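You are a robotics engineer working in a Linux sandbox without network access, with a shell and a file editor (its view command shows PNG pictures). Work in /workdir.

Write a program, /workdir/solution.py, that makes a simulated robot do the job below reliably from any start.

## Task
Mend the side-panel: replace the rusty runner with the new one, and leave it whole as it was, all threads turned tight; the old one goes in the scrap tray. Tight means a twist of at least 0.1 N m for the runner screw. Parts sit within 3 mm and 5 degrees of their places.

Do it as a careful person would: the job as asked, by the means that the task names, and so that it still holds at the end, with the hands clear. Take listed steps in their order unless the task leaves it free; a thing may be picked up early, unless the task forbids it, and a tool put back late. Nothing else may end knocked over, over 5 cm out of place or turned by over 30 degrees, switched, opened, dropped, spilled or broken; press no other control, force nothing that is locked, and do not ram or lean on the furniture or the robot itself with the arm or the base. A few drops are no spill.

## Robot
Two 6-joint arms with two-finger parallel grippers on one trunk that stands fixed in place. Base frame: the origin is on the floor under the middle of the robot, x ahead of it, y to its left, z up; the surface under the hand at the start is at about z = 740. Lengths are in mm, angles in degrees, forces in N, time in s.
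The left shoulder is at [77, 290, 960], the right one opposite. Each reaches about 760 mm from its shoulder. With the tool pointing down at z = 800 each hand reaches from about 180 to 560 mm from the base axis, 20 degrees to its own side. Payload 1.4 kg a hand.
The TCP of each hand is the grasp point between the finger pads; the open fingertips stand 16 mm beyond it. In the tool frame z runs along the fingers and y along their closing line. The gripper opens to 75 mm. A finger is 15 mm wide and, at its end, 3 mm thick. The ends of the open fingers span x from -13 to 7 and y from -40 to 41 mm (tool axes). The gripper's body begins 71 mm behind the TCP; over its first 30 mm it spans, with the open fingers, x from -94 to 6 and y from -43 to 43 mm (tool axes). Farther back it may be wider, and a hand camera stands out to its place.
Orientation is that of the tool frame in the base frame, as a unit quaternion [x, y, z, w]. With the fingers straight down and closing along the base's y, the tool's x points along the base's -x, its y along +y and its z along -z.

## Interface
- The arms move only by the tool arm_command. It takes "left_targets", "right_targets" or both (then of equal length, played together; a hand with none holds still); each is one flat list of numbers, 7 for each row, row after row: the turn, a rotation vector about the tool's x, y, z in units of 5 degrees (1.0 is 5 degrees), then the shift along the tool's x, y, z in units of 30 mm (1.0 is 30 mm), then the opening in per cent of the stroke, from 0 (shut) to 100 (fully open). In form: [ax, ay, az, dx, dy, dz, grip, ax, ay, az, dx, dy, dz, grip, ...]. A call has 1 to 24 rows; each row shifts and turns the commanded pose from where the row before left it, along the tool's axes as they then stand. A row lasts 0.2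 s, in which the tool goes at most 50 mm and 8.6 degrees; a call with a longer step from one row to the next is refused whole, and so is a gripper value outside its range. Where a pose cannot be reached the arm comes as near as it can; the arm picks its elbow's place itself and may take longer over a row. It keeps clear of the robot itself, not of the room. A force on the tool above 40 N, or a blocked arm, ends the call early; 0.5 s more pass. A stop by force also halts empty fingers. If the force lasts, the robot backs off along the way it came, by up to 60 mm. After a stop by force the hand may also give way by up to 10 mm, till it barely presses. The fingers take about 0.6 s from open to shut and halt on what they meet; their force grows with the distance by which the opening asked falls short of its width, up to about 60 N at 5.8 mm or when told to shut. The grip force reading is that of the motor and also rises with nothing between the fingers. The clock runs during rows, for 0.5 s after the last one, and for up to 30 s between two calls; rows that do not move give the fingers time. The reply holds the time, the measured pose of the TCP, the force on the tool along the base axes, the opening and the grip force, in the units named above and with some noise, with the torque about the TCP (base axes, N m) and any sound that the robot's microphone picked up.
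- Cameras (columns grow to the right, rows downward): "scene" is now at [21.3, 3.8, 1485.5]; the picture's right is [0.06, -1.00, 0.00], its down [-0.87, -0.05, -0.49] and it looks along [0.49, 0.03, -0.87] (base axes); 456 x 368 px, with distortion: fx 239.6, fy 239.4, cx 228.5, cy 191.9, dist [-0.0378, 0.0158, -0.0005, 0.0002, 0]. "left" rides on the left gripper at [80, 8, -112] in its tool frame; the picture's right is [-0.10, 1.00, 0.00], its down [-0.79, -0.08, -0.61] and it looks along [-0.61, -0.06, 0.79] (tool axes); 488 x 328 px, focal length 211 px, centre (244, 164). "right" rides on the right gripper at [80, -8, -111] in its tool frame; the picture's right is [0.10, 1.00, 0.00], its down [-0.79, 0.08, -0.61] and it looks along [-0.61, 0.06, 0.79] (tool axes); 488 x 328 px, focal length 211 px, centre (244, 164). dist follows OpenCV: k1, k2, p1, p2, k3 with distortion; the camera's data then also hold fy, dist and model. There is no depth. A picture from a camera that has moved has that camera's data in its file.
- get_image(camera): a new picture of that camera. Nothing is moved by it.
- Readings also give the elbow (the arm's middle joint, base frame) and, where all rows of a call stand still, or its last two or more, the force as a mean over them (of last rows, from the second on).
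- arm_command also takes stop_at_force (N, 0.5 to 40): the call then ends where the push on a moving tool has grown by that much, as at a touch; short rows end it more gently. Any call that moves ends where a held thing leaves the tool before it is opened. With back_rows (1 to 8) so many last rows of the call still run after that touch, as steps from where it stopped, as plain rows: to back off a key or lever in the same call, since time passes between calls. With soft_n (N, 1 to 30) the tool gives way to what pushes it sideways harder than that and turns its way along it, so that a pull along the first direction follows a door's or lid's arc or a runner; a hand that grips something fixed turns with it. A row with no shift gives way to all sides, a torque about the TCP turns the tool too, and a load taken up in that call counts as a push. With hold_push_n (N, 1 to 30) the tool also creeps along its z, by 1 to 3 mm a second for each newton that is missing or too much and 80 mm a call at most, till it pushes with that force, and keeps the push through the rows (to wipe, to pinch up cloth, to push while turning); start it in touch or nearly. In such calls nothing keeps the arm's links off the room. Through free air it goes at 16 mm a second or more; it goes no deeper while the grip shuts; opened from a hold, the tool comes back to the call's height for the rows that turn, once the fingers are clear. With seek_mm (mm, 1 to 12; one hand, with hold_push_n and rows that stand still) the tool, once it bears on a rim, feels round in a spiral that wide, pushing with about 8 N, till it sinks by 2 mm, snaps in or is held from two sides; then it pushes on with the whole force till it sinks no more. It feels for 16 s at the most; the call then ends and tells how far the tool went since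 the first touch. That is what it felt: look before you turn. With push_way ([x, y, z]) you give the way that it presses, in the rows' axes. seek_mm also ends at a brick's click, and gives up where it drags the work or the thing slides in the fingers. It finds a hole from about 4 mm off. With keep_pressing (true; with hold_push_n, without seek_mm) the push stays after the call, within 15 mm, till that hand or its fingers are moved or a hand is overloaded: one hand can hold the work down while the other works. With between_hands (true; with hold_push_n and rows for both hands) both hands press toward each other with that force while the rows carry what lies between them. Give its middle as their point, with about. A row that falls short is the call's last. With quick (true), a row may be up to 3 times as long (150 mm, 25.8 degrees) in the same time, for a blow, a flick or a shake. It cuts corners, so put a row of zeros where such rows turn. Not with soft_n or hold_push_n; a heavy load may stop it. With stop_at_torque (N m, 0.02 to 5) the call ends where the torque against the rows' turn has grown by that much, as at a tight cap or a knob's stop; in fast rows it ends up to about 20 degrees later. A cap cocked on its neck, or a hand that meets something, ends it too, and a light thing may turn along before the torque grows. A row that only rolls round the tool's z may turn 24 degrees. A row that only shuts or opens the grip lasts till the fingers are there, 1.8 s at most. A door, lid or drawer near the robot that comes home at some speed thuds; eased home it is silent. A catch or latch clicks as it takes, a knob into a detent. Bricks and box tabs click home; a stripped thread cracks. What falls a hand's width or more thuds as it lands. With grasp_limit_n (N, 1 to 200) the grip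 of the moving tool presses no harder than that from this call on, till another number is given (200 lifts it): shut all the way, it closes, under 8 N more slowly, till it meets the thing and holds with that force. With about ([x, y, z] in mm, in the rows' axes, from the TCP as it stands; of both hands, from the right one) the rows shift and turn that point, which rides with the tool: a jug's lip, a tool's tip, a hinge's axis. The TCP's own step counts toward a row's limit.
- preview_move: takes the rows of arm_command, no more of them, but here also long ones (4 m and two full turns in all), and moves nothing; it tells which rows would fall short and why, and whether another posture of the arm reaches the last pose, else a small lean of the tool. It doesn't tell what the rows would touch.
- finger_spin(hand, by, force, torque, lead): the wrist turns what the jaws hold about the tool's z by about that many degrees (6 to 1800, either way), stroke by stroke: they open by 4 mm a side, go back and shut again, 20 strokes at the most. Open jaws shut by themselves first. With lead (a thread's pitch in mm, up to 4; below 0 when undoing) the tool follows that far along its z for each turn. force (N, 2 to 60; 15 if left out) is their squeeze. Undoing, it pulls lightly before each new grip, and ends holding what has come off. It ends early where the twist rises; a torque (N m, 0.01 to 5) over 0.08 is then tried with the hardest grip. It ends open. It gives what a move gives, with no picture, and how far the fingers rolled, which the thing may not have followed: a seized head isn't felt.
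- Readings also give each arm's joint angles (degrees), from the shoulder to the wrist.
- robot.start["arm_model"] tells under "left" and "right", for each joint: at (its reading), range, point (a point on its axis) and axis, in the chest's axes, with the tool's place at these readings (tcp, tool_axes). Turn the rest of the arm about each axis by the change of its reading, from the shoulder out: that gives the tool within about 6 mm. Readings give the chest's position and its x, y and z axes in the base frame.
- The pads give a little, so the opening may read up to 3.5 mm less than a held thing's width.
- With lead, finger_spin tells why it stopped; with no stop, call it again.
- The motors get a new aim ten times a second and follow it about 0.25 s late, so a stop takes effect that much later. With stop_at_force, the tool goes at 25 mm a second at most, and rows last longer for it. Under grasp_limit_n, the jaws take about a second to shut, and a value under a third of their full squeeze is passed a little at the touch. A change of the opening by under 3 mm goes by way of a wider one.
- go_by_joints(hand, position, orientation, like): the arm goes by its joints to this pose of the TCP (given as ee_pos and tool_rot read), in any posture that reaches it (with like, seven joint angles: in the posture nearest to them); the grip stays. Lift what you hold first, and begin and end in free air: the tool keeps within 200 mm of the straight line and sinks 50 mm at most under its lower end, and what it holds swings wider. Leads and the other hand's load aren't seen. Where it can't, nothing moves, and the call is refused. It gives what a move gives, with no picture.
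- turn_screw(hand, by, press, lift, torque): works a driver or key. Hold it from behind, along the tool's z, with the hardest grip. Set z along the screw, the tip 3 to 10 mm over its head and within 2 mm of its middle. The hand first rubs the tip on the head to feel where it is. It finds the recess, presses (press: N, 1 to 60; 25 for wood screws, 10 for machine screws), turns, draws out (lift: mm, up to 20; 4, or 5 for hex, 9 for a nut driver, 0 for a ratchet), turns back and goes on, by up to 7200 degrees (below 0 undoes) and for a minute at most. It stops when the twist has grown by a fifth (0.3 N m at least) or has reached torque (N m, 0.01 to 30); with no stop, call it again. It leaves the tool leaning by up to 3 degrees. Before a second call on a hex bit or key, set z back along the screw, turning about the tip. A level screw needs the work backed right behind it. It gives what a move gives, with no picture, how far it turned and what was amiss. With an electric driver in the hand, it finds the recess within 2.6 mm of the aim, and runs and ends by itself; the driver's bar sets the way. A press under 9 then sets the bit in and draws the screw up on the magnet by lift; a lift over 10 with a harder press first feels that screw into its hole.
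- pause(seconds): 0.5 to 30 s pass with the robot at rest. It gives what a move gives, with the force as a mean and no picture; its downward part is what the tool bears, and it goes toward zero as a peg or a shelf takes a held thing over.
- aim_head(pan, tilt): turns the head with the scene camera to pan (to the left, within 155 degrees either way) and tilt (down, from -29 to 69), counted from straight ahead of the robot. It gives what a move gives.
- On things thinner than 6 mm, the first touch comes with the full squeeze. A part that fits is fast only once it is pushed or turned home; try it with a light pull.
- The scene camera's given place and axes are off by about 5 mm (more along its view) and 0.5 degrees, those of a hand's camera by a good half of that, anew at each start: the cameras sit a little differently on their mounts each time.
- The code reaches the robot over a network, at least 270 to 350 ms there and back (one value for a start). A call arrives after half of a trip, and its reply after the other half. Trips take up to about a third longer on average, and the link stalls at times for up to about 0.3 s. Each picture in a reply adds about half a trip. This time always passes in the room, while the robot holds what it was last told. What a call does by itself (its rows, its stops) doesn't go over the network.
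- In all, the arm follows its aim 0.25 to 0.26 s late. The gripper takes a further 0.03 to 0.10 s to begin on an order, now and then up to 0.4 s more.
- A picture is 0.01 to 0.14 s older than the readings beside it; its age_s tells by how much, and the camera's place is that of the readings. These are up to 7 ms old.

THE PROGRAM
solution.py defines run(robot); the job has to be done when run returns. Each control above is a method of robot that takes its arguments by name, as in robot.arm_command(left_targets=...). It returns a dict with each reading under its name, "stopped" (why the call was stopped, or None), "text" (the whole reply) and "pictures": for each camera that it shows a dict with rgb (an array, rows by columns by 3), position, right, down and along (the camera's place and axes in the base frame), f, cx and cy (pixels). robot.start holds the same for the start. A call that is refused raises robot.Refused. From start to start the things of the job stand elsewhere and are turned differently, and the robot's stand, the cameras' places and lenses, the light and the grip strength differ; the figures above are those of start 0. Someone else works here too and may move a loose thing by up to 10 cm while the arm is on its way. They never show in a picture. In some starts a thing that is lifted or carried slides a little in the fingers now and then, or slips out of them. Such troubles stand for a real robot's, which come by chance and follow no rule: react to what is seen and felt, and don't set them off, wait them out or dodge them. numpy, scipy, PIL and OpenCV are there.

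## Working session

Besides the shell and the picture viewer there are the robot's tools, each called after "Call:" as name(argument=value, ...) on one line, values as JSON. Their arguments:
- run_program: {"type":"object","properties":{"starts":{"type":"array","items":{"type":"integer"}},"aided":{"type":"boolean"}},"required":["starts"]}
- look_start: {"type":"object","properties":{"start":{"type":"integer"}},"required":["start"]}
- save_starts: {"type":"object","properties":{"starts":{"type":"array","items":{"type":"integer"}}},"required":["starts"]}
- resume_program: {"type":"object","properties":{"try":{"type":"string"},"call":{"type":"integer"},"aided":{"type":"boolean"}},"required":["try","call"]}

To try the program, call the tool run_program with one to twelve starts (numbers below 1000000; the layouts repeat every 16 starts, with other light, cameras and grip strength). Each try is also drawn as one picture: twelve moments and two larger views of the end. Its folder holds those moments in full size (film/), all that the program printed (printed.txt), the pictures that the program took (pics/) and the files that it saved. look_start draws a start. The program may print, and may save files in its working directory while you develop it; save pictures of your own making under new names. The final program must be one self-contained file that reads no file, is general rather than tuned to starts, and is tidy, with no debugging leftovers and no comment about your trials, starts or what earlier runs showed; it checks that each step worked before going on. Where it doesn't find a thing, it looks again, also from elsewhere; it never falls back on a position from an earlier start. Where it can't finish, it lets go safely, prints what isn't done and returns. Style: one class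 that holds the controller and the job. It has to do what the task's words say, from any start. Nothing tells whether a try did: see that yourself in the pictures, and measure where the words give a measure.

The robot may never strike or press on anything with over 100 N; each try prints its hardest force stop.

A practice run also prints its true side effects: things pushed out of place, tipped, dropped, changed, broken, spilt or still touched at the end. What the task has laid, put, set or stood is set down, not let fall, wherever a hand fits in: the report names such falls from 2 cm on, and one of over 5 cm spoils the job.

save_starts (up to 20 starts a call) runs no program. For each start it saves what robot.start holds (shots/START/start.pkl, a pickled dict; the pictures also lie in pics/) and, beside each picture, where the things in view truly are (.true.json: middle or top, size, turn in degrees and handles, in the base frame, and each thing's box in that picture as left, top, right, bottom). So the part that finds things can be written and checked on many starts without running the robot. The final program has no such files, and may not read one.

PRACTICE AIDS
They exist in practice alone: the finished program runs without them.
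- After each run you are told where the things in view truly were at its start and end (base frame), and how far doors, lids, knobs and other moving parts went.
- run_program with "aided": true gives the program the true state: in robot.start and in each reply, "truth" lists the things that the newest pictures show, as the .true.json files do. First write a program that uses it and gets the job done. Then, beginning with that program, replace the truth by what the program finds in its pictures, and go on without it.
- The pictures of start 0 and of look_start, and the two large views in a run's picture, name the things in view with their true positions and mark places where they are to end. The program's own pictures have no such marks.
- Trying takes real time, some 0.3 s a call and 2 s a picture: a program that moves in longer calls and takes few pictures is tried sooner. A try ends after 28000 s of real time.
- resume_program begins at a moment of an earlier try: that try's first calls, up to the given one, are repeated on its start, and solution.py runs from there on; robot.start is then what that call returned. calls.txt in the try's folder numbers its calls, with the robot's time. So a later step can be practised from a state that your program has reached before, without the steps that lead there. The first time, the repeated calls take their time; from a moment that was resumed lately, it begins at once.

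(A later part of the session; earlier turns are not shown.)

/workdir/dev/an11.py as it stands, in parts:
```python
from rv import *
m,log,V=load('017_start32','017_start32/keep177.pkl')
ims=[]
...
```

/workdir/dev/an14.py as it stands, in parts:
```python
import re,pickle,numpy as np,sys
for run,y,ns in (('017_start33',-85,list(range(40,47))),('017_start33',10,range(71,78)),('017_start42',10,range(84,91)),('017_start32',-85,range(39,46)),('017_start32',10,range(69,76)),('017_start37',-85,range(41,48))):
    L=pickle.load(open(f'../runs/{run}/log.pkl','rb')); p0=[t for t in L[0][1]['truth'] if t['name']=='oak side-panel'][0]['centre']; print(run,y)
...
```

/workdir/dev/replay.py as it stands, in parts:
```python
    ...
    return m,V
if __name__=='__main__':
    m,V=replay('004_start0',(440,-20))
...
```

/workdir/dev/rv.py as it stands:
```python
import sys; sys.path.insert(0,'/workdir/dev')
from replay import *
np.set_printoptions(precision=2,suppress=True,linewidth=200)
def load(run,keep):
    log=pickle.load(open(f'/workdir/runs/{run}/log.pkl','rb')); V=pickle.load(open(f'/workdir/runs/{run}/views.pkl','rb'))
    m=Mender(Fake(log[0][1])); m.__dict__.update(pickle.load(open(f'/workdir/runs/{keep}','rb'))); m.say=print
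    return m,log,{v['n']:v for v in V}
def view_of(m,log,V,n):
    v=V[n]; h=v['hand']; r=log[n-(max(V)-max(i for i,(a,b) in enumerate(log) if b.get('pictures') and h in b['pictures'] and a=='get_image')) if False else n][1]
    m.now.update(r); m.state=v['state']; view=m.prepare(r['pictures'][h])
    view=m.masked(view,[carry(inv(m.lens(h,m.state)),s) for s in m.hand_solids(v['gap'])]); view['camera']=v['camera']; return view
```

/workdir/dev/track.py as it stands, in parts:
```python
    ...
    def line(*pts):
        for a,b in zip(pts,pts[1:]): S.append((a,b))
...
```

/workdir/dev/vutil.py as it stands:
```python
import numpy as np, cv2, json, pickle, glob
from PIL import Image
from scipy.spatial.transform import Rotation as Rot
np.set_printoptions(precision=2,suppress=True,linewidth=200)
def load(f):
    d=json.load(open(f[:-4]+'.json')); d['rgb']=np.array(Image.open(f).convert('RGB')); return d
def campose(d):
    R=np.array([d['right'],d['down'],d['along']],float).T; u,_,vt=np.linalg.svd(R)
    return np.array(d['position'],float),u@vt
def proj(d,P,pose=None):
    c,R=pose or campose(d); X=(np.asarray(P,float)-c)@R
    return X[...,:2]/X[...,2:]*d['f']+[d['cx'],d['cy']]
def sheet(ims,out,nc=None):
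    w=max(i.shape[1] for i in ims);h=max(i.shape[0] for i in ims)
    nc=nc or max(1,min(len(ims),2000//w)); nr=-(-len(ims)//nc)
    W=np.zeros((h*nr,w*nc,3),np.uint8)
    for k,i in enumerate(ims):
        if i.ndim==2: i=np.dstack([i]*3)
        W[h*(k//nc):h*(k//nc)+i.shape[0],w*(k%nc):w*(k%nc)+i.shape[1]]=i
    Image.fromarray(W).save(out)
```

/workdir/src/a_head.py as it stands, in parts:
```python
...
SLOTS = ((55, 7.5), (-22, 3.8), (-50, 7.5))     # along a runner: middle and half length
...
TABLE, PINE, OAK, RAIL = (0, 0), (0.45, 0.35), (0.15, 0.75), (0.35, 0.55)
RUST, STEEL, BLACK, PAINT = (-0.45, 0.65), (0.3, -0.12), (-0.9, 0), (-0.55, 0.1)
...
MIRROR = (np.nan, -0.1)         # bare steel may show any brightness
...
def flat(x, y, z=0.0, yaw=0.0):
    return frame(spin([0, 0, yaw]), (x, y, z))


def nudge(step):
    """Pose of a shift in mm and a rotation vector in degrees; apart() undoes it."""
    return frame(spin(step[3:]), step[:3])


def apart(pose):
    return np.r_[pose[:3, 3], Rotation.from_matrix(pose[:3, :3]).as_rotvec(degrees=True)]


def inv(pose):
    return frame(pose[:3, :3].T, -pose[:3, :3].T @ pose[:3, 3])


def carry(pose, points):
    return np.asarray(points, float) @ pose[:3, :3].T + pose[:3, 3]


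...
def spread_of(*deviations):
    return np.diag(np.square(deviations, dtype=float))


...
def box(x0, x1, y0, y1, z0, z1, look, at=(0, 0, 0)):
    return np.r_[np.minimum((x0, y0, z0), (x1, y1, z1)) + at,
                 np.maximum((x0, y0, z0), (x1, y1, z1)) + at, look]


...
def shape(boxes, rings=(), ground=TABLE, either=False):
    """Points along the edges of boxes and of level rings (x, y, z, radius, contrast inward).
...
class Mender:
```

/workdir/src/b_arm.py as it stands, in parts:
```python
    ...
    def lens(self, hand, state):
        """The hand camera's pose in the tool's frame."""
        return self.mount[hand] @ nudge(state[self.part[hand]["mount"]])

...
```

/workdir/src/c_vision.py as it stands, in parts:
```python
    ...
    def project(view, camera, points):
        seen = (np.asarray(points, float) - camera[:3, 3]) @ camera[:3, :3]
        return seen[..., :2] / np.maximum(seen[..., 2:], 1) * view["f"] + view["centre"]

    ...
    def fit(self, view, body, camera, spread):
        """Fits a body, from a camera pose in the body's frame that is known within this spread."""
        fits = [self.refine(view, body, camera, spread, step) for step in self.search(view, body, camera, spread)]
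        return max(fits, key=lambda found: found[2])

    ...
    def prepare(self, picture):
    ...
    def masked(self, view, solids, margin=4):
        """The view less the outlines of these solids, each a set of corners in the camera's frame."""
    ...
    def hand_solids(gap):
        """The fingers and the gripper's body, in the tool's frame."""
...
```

View /workdir/view/a.png

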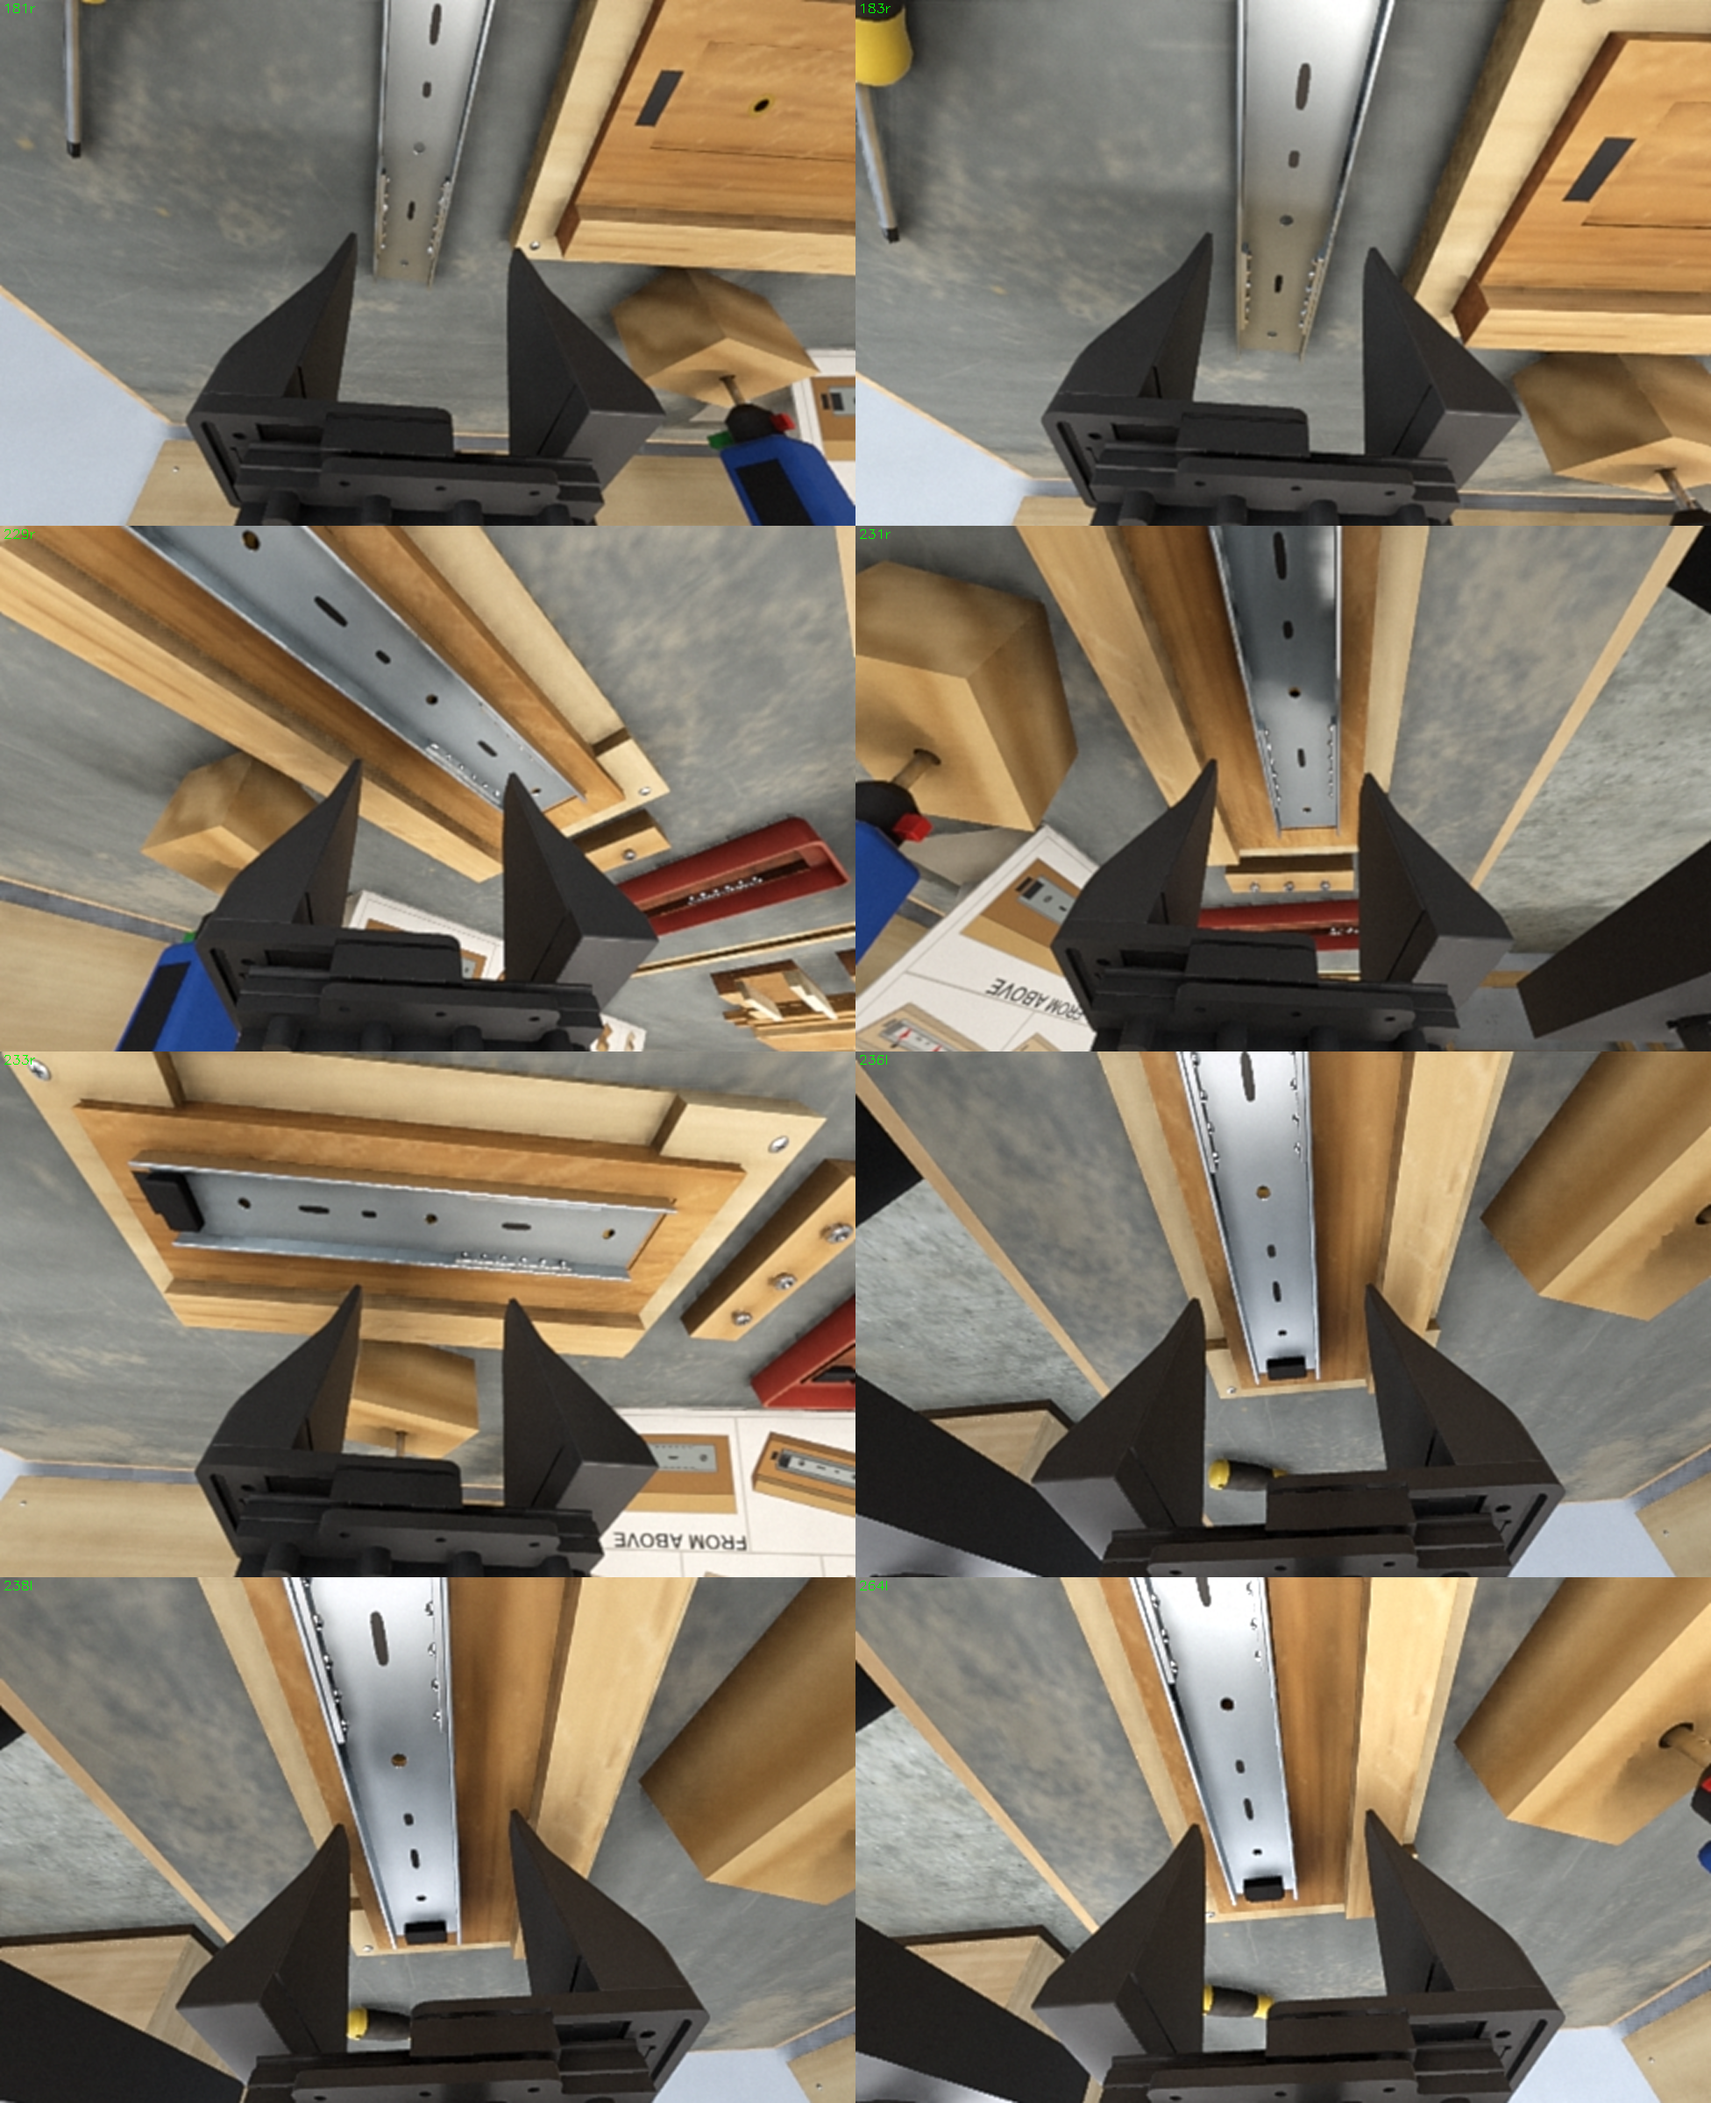

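```bash
cd /workdir/dev; cat > an15.py <<'E'
from rv import *
def rect(v,f,c,z,x0,x1,y0,y1,k=8):
    X,Y=np.meshgrid(np.arange(x0,x1,1/k),np.arange(y0,y1,1/k),indexing='ij'); P=np.dstack([X,Y,X*0+z])
    uv=Mender.project({'f':f,'centre':c},v['camera'],P); im=cv2.remap(v['rgb'],np.float32(uv[...,0]-.5),np.float32(uv[...,1]-.5),cv2.INTER_CUBIC)
    for x in range(-200,200,10):
        if x0<x<x1: cv2.line(im,(0,int((x-x0)*k)),(10,int((x-x0)*k)),(0,255,0)); cv2.putText(im,str(x),(12,int((x-x0)*k)+4),0,.4,(0,255,0))
        if y0<x<y1: cv2.line(im,(int((x-y0)*k),0),(int((x-y0)*k),10),(0,255,0)); cv2.putText(im,str(x),(int((x-y0)*k)-12,22),0,.4,(0,255,0))
    return im
if __name__=='__main__':
    ims=[]
    for run,keep,ns in (('018_start32','017_start32/keep177.pkl',(181,183)),('017_start32','017_start32/keep177.pkl',(181,183))):
        log=pickle.load(open(f'/workdir/runs/017_start32/log.pkl','rb')); V={v['n']:v for v in pickle.load(open(f'/workdir/runs/{run}/views.pkl','rb'))}
        p=log[0][1]['pictures']['right']
        for n in ns: ims.append(rect(V[n],p['f'],np.array([p['cx'],p['cy']]),28,-70,30,-160,-50)); print(V[n]['score'])
    sheet(ims,'/workdir/view/a.png')
E
python3 an15.py
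```

```text
(np.float64(168.93990546984912), 245, 0)
(np.float64(113.46966755058583), 192, 0)
(np.float64(168.55886344389342), 245, 0)
(np.float64(108.09784377186395), 189, 0)
```

View /workdir/view/a.png

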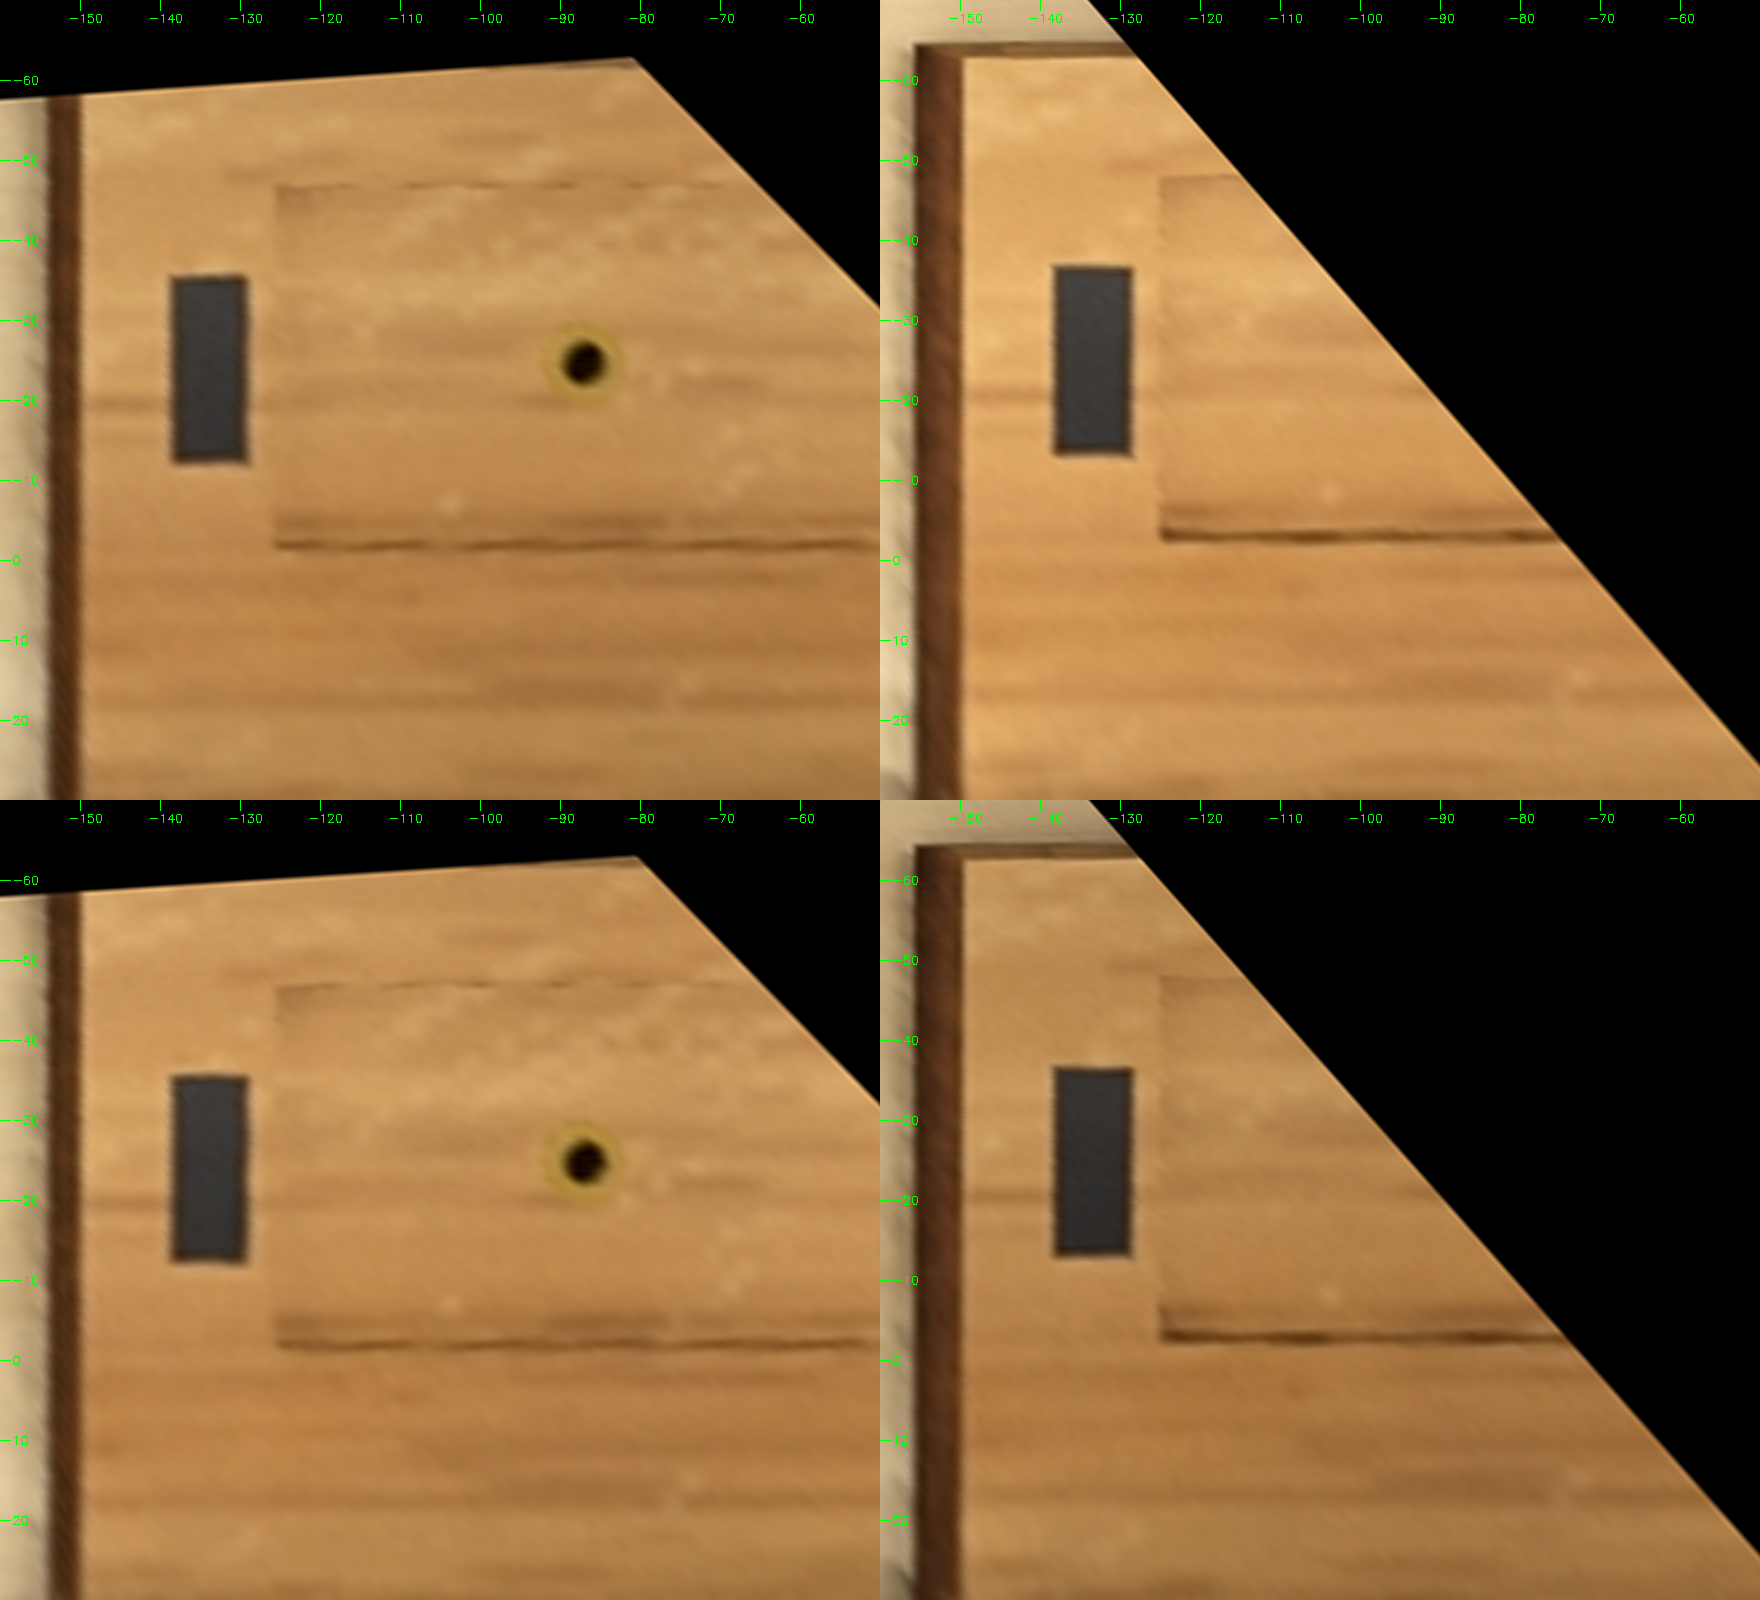

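```bash
cd /workdir/dev; cat cal.py; for r in ../runs/01[4-8]*; do python3 -c "
import pickle,sys,os
f='$r/views.pkl'
if os.path.exists(f):
    V=pickle.load(open(f,'rb')); print('$r',len(V),V and list(V[0].keys()))"; done
```

```text
from replay import *
def matches(m,v,body,cam,reach):
    P,n,c=m.edges(v,body,cam); uv=m.project(v,cam,P); ok=m.in_sight(v,uv); P,n,c,uv=P[ok],n[ok],c[ok],uv[ok]
    off=np.arange(-reach-1,reach+1.1,.5); e=np.arange(len(P))
    rise,fit=m.strength(m.sample(m.slopes(v,.7),uv[:,None]+off[:,None]*n[:,None]),n[:,None],c[:,None])
    pk=(rise[:,2:-2]>=rise[:,1:-3])&(rise[:,2:-2]>rise[:,3:-1]); fit=pk*(fit/(fit+.08))[:,2:-2]
    at=(fit*np.exp(-(off[2:-2]/reach)**2)).argmax(1); ar=at[:,None]+np.arange(5)
    hump=np.maximum(rise[e[:,None],ar]-.6*rise[e,at+2][:,None],0)+1e-9
    return P,n,uv,(hump*off[ar]).sum(1)/hump.sum(1),fit[e,at]
def calib(m,V,mk,g,names,iters=4):
    for it in range(iters):
        boxes,rings=mk(g); body=shape(boxes,rings); B=np.array(boxes); P0=body['points']; A=body['along']; dP=[]
        for k in names:
            b2,r2=mk({**g,k:g[k]+1}); dB=np.array(b2)-B; d=np.zeros_like(P0); isr=body['contrast'].any(1)
            for i in range(len(B)):
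                lo=np.abs(P0-B[i,:3])<1e-6; hi=np.abs(P0-B[i,3:6])<1e-6; ins=((P0>B[i,:3]-1e-6)&(P0<B[i,3:6]+1e-6)).all(1)
                on=ins&((lo|hi).sum(1)>=2)&~isr; d[on]=(lo*dB[i,:3]+hi*dB[i,3:6])[on]
            for r,s in zip(np.array(rings),np.array(r2)):
                on=isr&(np.linalg.norm(P0-r[:3],axis=1)<r[3]+.1); d[on]=(s-r)[:3]+(s-r)[3]*(P0[on]-r[:3])/r[3]
            dP.append(d)
        dP=np.array(dP); idx={tuple(p):i for i,p in enumerate(P0)}; K0=len(names); H=np.eye(K0+3)*20; bb=np.zeros(K0+3); tot=0
        for v in V:
            o=m.refine(v,body,v['cam'],np.diag([20,20,20,5,5,5.])**2,np.zeros(6)); v['cam']=nudge(o[0])@v['cam']; tot+=o[2]/o[3]
            P,n,uv,miss,q=matches(m,v,body,v['cam'],2.5); J=m.pixel_rates(v,v['cam'],P,n); ii=[idx[tuple(p)] for p in P]
            K=np.c_[-(J[None,:,:3]*dP[:,ii]).sum(2).T,((uv-v['centre'])*n).sum(1)/v['f'],n]
            w=q**2/(1+(miss/(1.2 if it<iters-2 else .8))**2)**2; Ai=np.linalg.inv(J.T@(J*w[:,None])+1e-3*np.eye(6)); M=K.T@(J*w[:,None])
            H+=K.T@(K*w[:,None])-M@Ai@M.T; bb+=K.T@(w*miss)-M@Ai@(J.T@(w*miss))
        full=np.linalg.solve(H,bb); dx=np.linalg.solve(H[:K0,:K0],bb[:K0])
        for k,x in zip(names,dx): g[k]+=x
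        print(it,round(tot/len(V),3),'intr',full[K0:])
    print({k:round(float(g[k]),2) for k in names})
def mk(g):
    p=type('P',(),g); at=(p.rx,0,0)
    B=[box(-p.jx,p.jx,-p.jy,p.jy,p.tz,p.jb,PINE),box(-p.px,p.px,-p.py,p.py,p.jb,p.pz,OAK),box(p.rail,p.px,-p.py,p.py,p.pz,p.rz,RAIL),box(p.s0,p.s1,p.s2,p.s3,p.tz,p.sz,RAIL),box(-25-p.mw,-25+p.mw,p.m0,p.m1,p.pz,p.pz+.1,PAINT)]
    for e in(-1,1):
        B.append(box(-p.jx,p.jx,p.py*e,p.jy*e,p.jb,p.jz,PINE)); B+=[box(p.px*s,p.jx*s,p.jn*e,p.py*e,p.jb,p.jz,PINE) for s in(-1,1)]
    B+=[box(-p.kw,p.kw,p.k0,p.k1,20,p.kz,BLACK,at),box(-p.ri,p.ri,-p.rl,p.rl,20,max(p.fl,p.pz+.2),RUST,at)]
    B+=[box(-p.sw,p.sw,y-h,y+h,p.zs,p.zs+.1,PAINT,at) for y,h in((p.y0,p.h0),(p.y1,p.h1),(p.y2,p.h0))]
    for s in(-1,1): B+=[box(p.ri*s,p.rw*s,-p.rl,p.rl,p.wb,p.rt,RUST,at),box(p.bi*s,p.ri*s,p.b0,p.b1,p.bl,p.bh,SHINE,at)]
    R=[(p.rx,y,p.hz,p.hr,.3,-.5) for y in SCREW_YS]+[(p.hx+k*p.hd,p.hy,p.sz,p.r,-1,-.3) for k in(-1,0,1)]
    return B,R
if __name__=='__main__':
    m=Mender.__new__(Mender); V=[]
    for st in range(3):
        for s in pickle.load(open(f'/workdir/view/m_009_start{st}.pkl','rb'))[1]:
            if s['good']>.49*s['n'] and s['prev']!='pause':
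                v=m.prepare(dict(rgb=s['rgb'],f=211.3,cx=244,cy=164,right=[1,0,0],down=[0,1,0],along=[0,0,1],position=[0,0,0]))
                v=m.masked(v,[carry(inv(s['mt']),x) for x in m.hand_solids(s['gap'])]); v['cam']=inv(s['J'])@s['cam']; V.append(v)
    g=dict(zs=28.6,wb=27,px=63,py=150,pz=27,rx=-25,jx=85,jy=172,tz=0,jb=9,rail=33,rz=43,s0=-62,s1=62,s2=206,s3=242,sz=18,mw=12,m0=-139,m1=-129,jz=20,jn=110,rw=22.5,rl=125,fl=27.3,kw=14,k0=-122,k1=-108,kz=38,sw=2.3,y0=55,h0=7,y1=-22,h1=3.3,y2=-50,ri=21,rt=39,bi=18.5,b0=28,b1=96,bl=35,bh=37,hz=31.5,hr=5.3,hx=0,hd=35,hy=225,r=2.5)
    calib(m,V,mk,g,[k for k in g if k not in('tz','bl','fl','rx')],6)
../runs/014_start0 16 ['n', 'hand', 'camera', 'tool', 'score', 'rgb', 'gap']
../runs/015_start18 7 ['n', 'hand', 'camera', 'tool', 'score', 'rgb', 'gap']
../runs/015_start20 7 ['n', 'hand', 'camera', 'tool', 'score', 'rgb', 'gap']
../runs/015_start22 7 ['n', 'hand', 'camera', 'tool', 'score', 'rgb', 'gap']
../runs/015_start23 7 ['n', 'hand', 'camera', 'tool', 'score', 'rgb', 'gap']
../runs/015_start24 7 ['n', 'hand', 'camera', 'tool', 'score', 'rgb', 'gap']
../runs/015_start25 7 ['n', 'hand', 'camera', 'tool', 'score', 'rgb', 'gap']
../runs/015_start26 7 ['n', 'hand', 'camera', 'tool', 'score', 'rgb', 'gap']
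../runs/015_start29 7 ['n', 'hand', 'camera', 'tool', 'score', 'rgb', 'gap']
../runs/015_start30 7 ['n', 'hand', 'camera', 'tool', 'score', 'rgb', 'gap']
../runs/015_start31 7 ['n', 'hand', 'camera', 'tool', 'score', 'rgb', 'gap']
../runs/016_start0 14 ['n', 'hand', 'camera', 'tool', 'score', 'rgb', 'gap']
../runs/017_start32 30 ['state', 'n', 'hand', 'camera', 'tool', 'score', 'rgb', 'gap']
../runs/017_start33 21 ['state', 'n', 'hand', 'camera', 'tool', 'score', 'rgb', 'gap']
../runs/017_start37 25 ['state', 'n', 'hand', 'camera', 'tool', 'score', 'rgb', 'gap']
../runs/017_start42 11 ['state', 'n', 'hand', 'camera', 'tool', 'score', 'rgb', 'gap']
../runs/018_start32 25 ['state', 'n', 'hand', 'camera', 'tool', 'score', 'rgb', 'gap']
```

```bash
cd /workdir/dev; cat > an16.py <<'E'
from rv import *
import replay
m,log,V=load('018_start32','017_start32/keep177.pkl')
L0=pickle.load(open('/workdir/runs/017_start32/log.pkl','rb'))
def view(n):
    v=V[n]; h=v['hand']; p=dict(L0[0][1]['pictures'][h]); p['rgb']=v['rgb']; p.pop('dist',None); m.state=v['state']; w=m.prepare(p)
    w=m.masked(w,[carry(inv(m.lens(h,m.state)),s) for s in m.hand_solids(v['gap'])]); w['camera']=v['camera']; return w
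def boxes(look,w,top,inner):
    B=[box(-w,w,-125,125,0,1.3,look),box(-13.4,13.4,-123.4,-108.4,1.3,10,BLACK)]+[box(-2.1,2.1,y-h,y+h,1.3,1.4,BLACK) for y,h in SLOTS]
    return B+[box(inner*s,w*s,-125,125,1.3,top,look) for s in(-1,1)]
cases=[(181,flat(10,-238,0,-94),0),(183,flat(10,-238,0,-94),0)]+[(n,flat(-25,-1,28.8),1) for n in(196,203,211,226,229,231,233,236,238,259)]+[(251,flat(-25,0,27.3),1)]
W={n:view(n) for n,_,_ in cases}
if __name__=='__main__':
  for w,top,inner in((22.1,10.8,20.8),(22.5,10.8,21),(22.5,12.3,21),(22.8,12.3,21.3)):
    print(w,top)
    for n,g,on in cases:
        body=shape(boxes(MIRROR,w,top,inner),ground=OAK) if on else shape(boxes(STEEL,w,top,inner),either=True)
        cam=inv(g)@W[n]['camera']; step,_,good,shown=m.fit(W[n],body,cam,spread_of(2,2,2,.2,.2,1))
        print('  ',n,'%.0f/%d'%(good,shown),apart(inv(g)@W[n]['camera']@inv(nudge(step)@cam)))
E
python3 an16.py
```

```text
22.1 10.8
   181 80/165 [-0.94  0.57  2.89 -0.    0.02 -0.3 ]
   183 107/216 [-0.48  0.19 -0.05 -0.04 -0.02 -0.22]
   196 64/99 [ 0.53 -0.86  3.17 -0.07  0.01 -0.11]
   203 64/100 [ 0.67 -1.13  2.98 -0.05  0.01 -0.2 ]
   211 64/99 [ 0.5  -1.3   2.82 -0.08  0.01 -0.13]
   226 60/96 [ 0.37 -2.26  2.91 -0.06  0.01 -0.06]
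   229 99/192 [ 3.99  0.05 -4.25  0.07  0.04  0.11]
   231 82/146 [-0.28 -2.28  4.8  -0.01 -0.01 -0.02]
   233 118/294 [ 0.05 -2.13  0.36 -0.05 -0.04 -0.4 ]
   236 85/160 [ 0.32  0.82  4.31 -0.01  0.01  0.2 ]
   238 87/158 [ 0.    0.42  3.36 -0.04  0.01 -0.12]
   259 64/115 [0.09 2.05 2.63 0.11 0.01 0.66]
   251 62/110 [0.22 2.2  2.51 0.08 0.01 0.35]
22.5 10.8
   181 93/171 [-1.03  1.05  0.22  0.    0.01 -0.27]
   183 126/239 [-0.74  0.67 -1.26  0.03 -0.03 -0.17]
   196 68/100 [ 0.31  0.3   1.45 -0.07  0.01 -0.09]
   203 71/102 [ 0.46  0.05  1.24 -0.06  0.01 -0.2 ]
   211 72/102 [ 0.31 -0.54  1.12 -0.08  0.01 -0.12]
   226 67/96 [ 0.19 -1.76  1.13 -0.07  0.01 -0.05]
   229 90/182 [ 4.97  0.02 -6.19  0.06  0.06  0.05]
   231 84/133 [-0.09 -1.58  2.37 -0.04 -0.01 -0.  ]
   233 122/266 [ 0.21 -2.18  0.26 -0.06 -0.03 -0.42]
   236 96/152 [ 0.18 -0.17  2.33 -0.    0.01  0.18]
   238 97/158 [-0.05 -2.52  0.92  0.04  0.01  0.16]
   259 73/115 [-0.05  1.64  1.59 -0.06  0.    0.6 ]
   251 70/110 [0.06 0.25 1.14 0.01 0.   0.28]
22.5 12.3
   181 96/184 [-1.02  1.54 -0.83  0.01  0.01 -0.22]
   183 131/251 [-0.8   0.98 -2.12  0.03 -0.04 -0.2 ]
   196 73/101 [ 0.29  0.91  0.05 -0.07  0.01 -0.1 ]
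   203 73/102 [ 0.44  0.7  -0.13 -0.05  0.02 -0.19]
   211 75/102 [ 0.28  0.12 -0.32 -0.08  0.01 -0.11]
   226 70/97 [ 0.17 -1.14 -0.23 -0.05  0.02 -0.06]
   229 73/171 [ 0.4  -2.32 -1.21 -0.01  0.01  0.1 ]
   231 91/135 [-0.1  -1.07  0.78 -0.09 -0.01 -0.01]
   233 126/263 [-0.44 -2.2  -0.03 -0.04  0.04 -0.06]
   236 100/153 [ 0.19 -0.73  1.53 -0.03  0.01  0.13]
   238 104/158 [-0.13 -2.81  0.18 -0.05  0.    0.02]
   259 78/117 [-0.11  1.18  0.63 -0.16  0.01  0.54]
   251 75/111 [-0.03 -0.18  0.3  -0.17  0.01  0.18]
22.8 12.3
   181 87/180 [-1.44  0.49  1.02 -0.01 -0.03 -0.31]
   183 127/251 [-0.91  1.71 -3.53  0.05 -0.04 -0.16]
   196 75/102 [ 0.14  1.47 -1.1  -0.04  0.01 -0.08]
   203 75/103 [ 0.3   1.34 -1.38 -0.02  0.01 -0.2 ]
   211 76/102 [ 0.13  0.7  -1.46 -0.04  0.01 -0.09]
   226 72/97 [ 0.03 -0.49 -1.43 -0.03  0.01 -0.06]
   229 73/172 [ 0.44 -2.23 -1.65  0.    0.02  0.07]
   231 101/136 [ 0.05 -0.56 -0.91 -0.12  0.   -0.02]
   233 116/264 [-0.59 -2.23 -0.13 -0.01  0.04 -0.  ]
   236 105/154 [ 0.12 -2.17  0.26 -0.06  0.01  0.12]
   238 105/158 [-0.13 -2.97 -0.23 -0.13 -0.    0.07]
   259 77/117 [-0.21  0.72 -0.19 -0.22 -0.    0.51]
   251 75/111 [-0.12 -0.61 -0.52 -0.19 -0.    0.2 ]
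```

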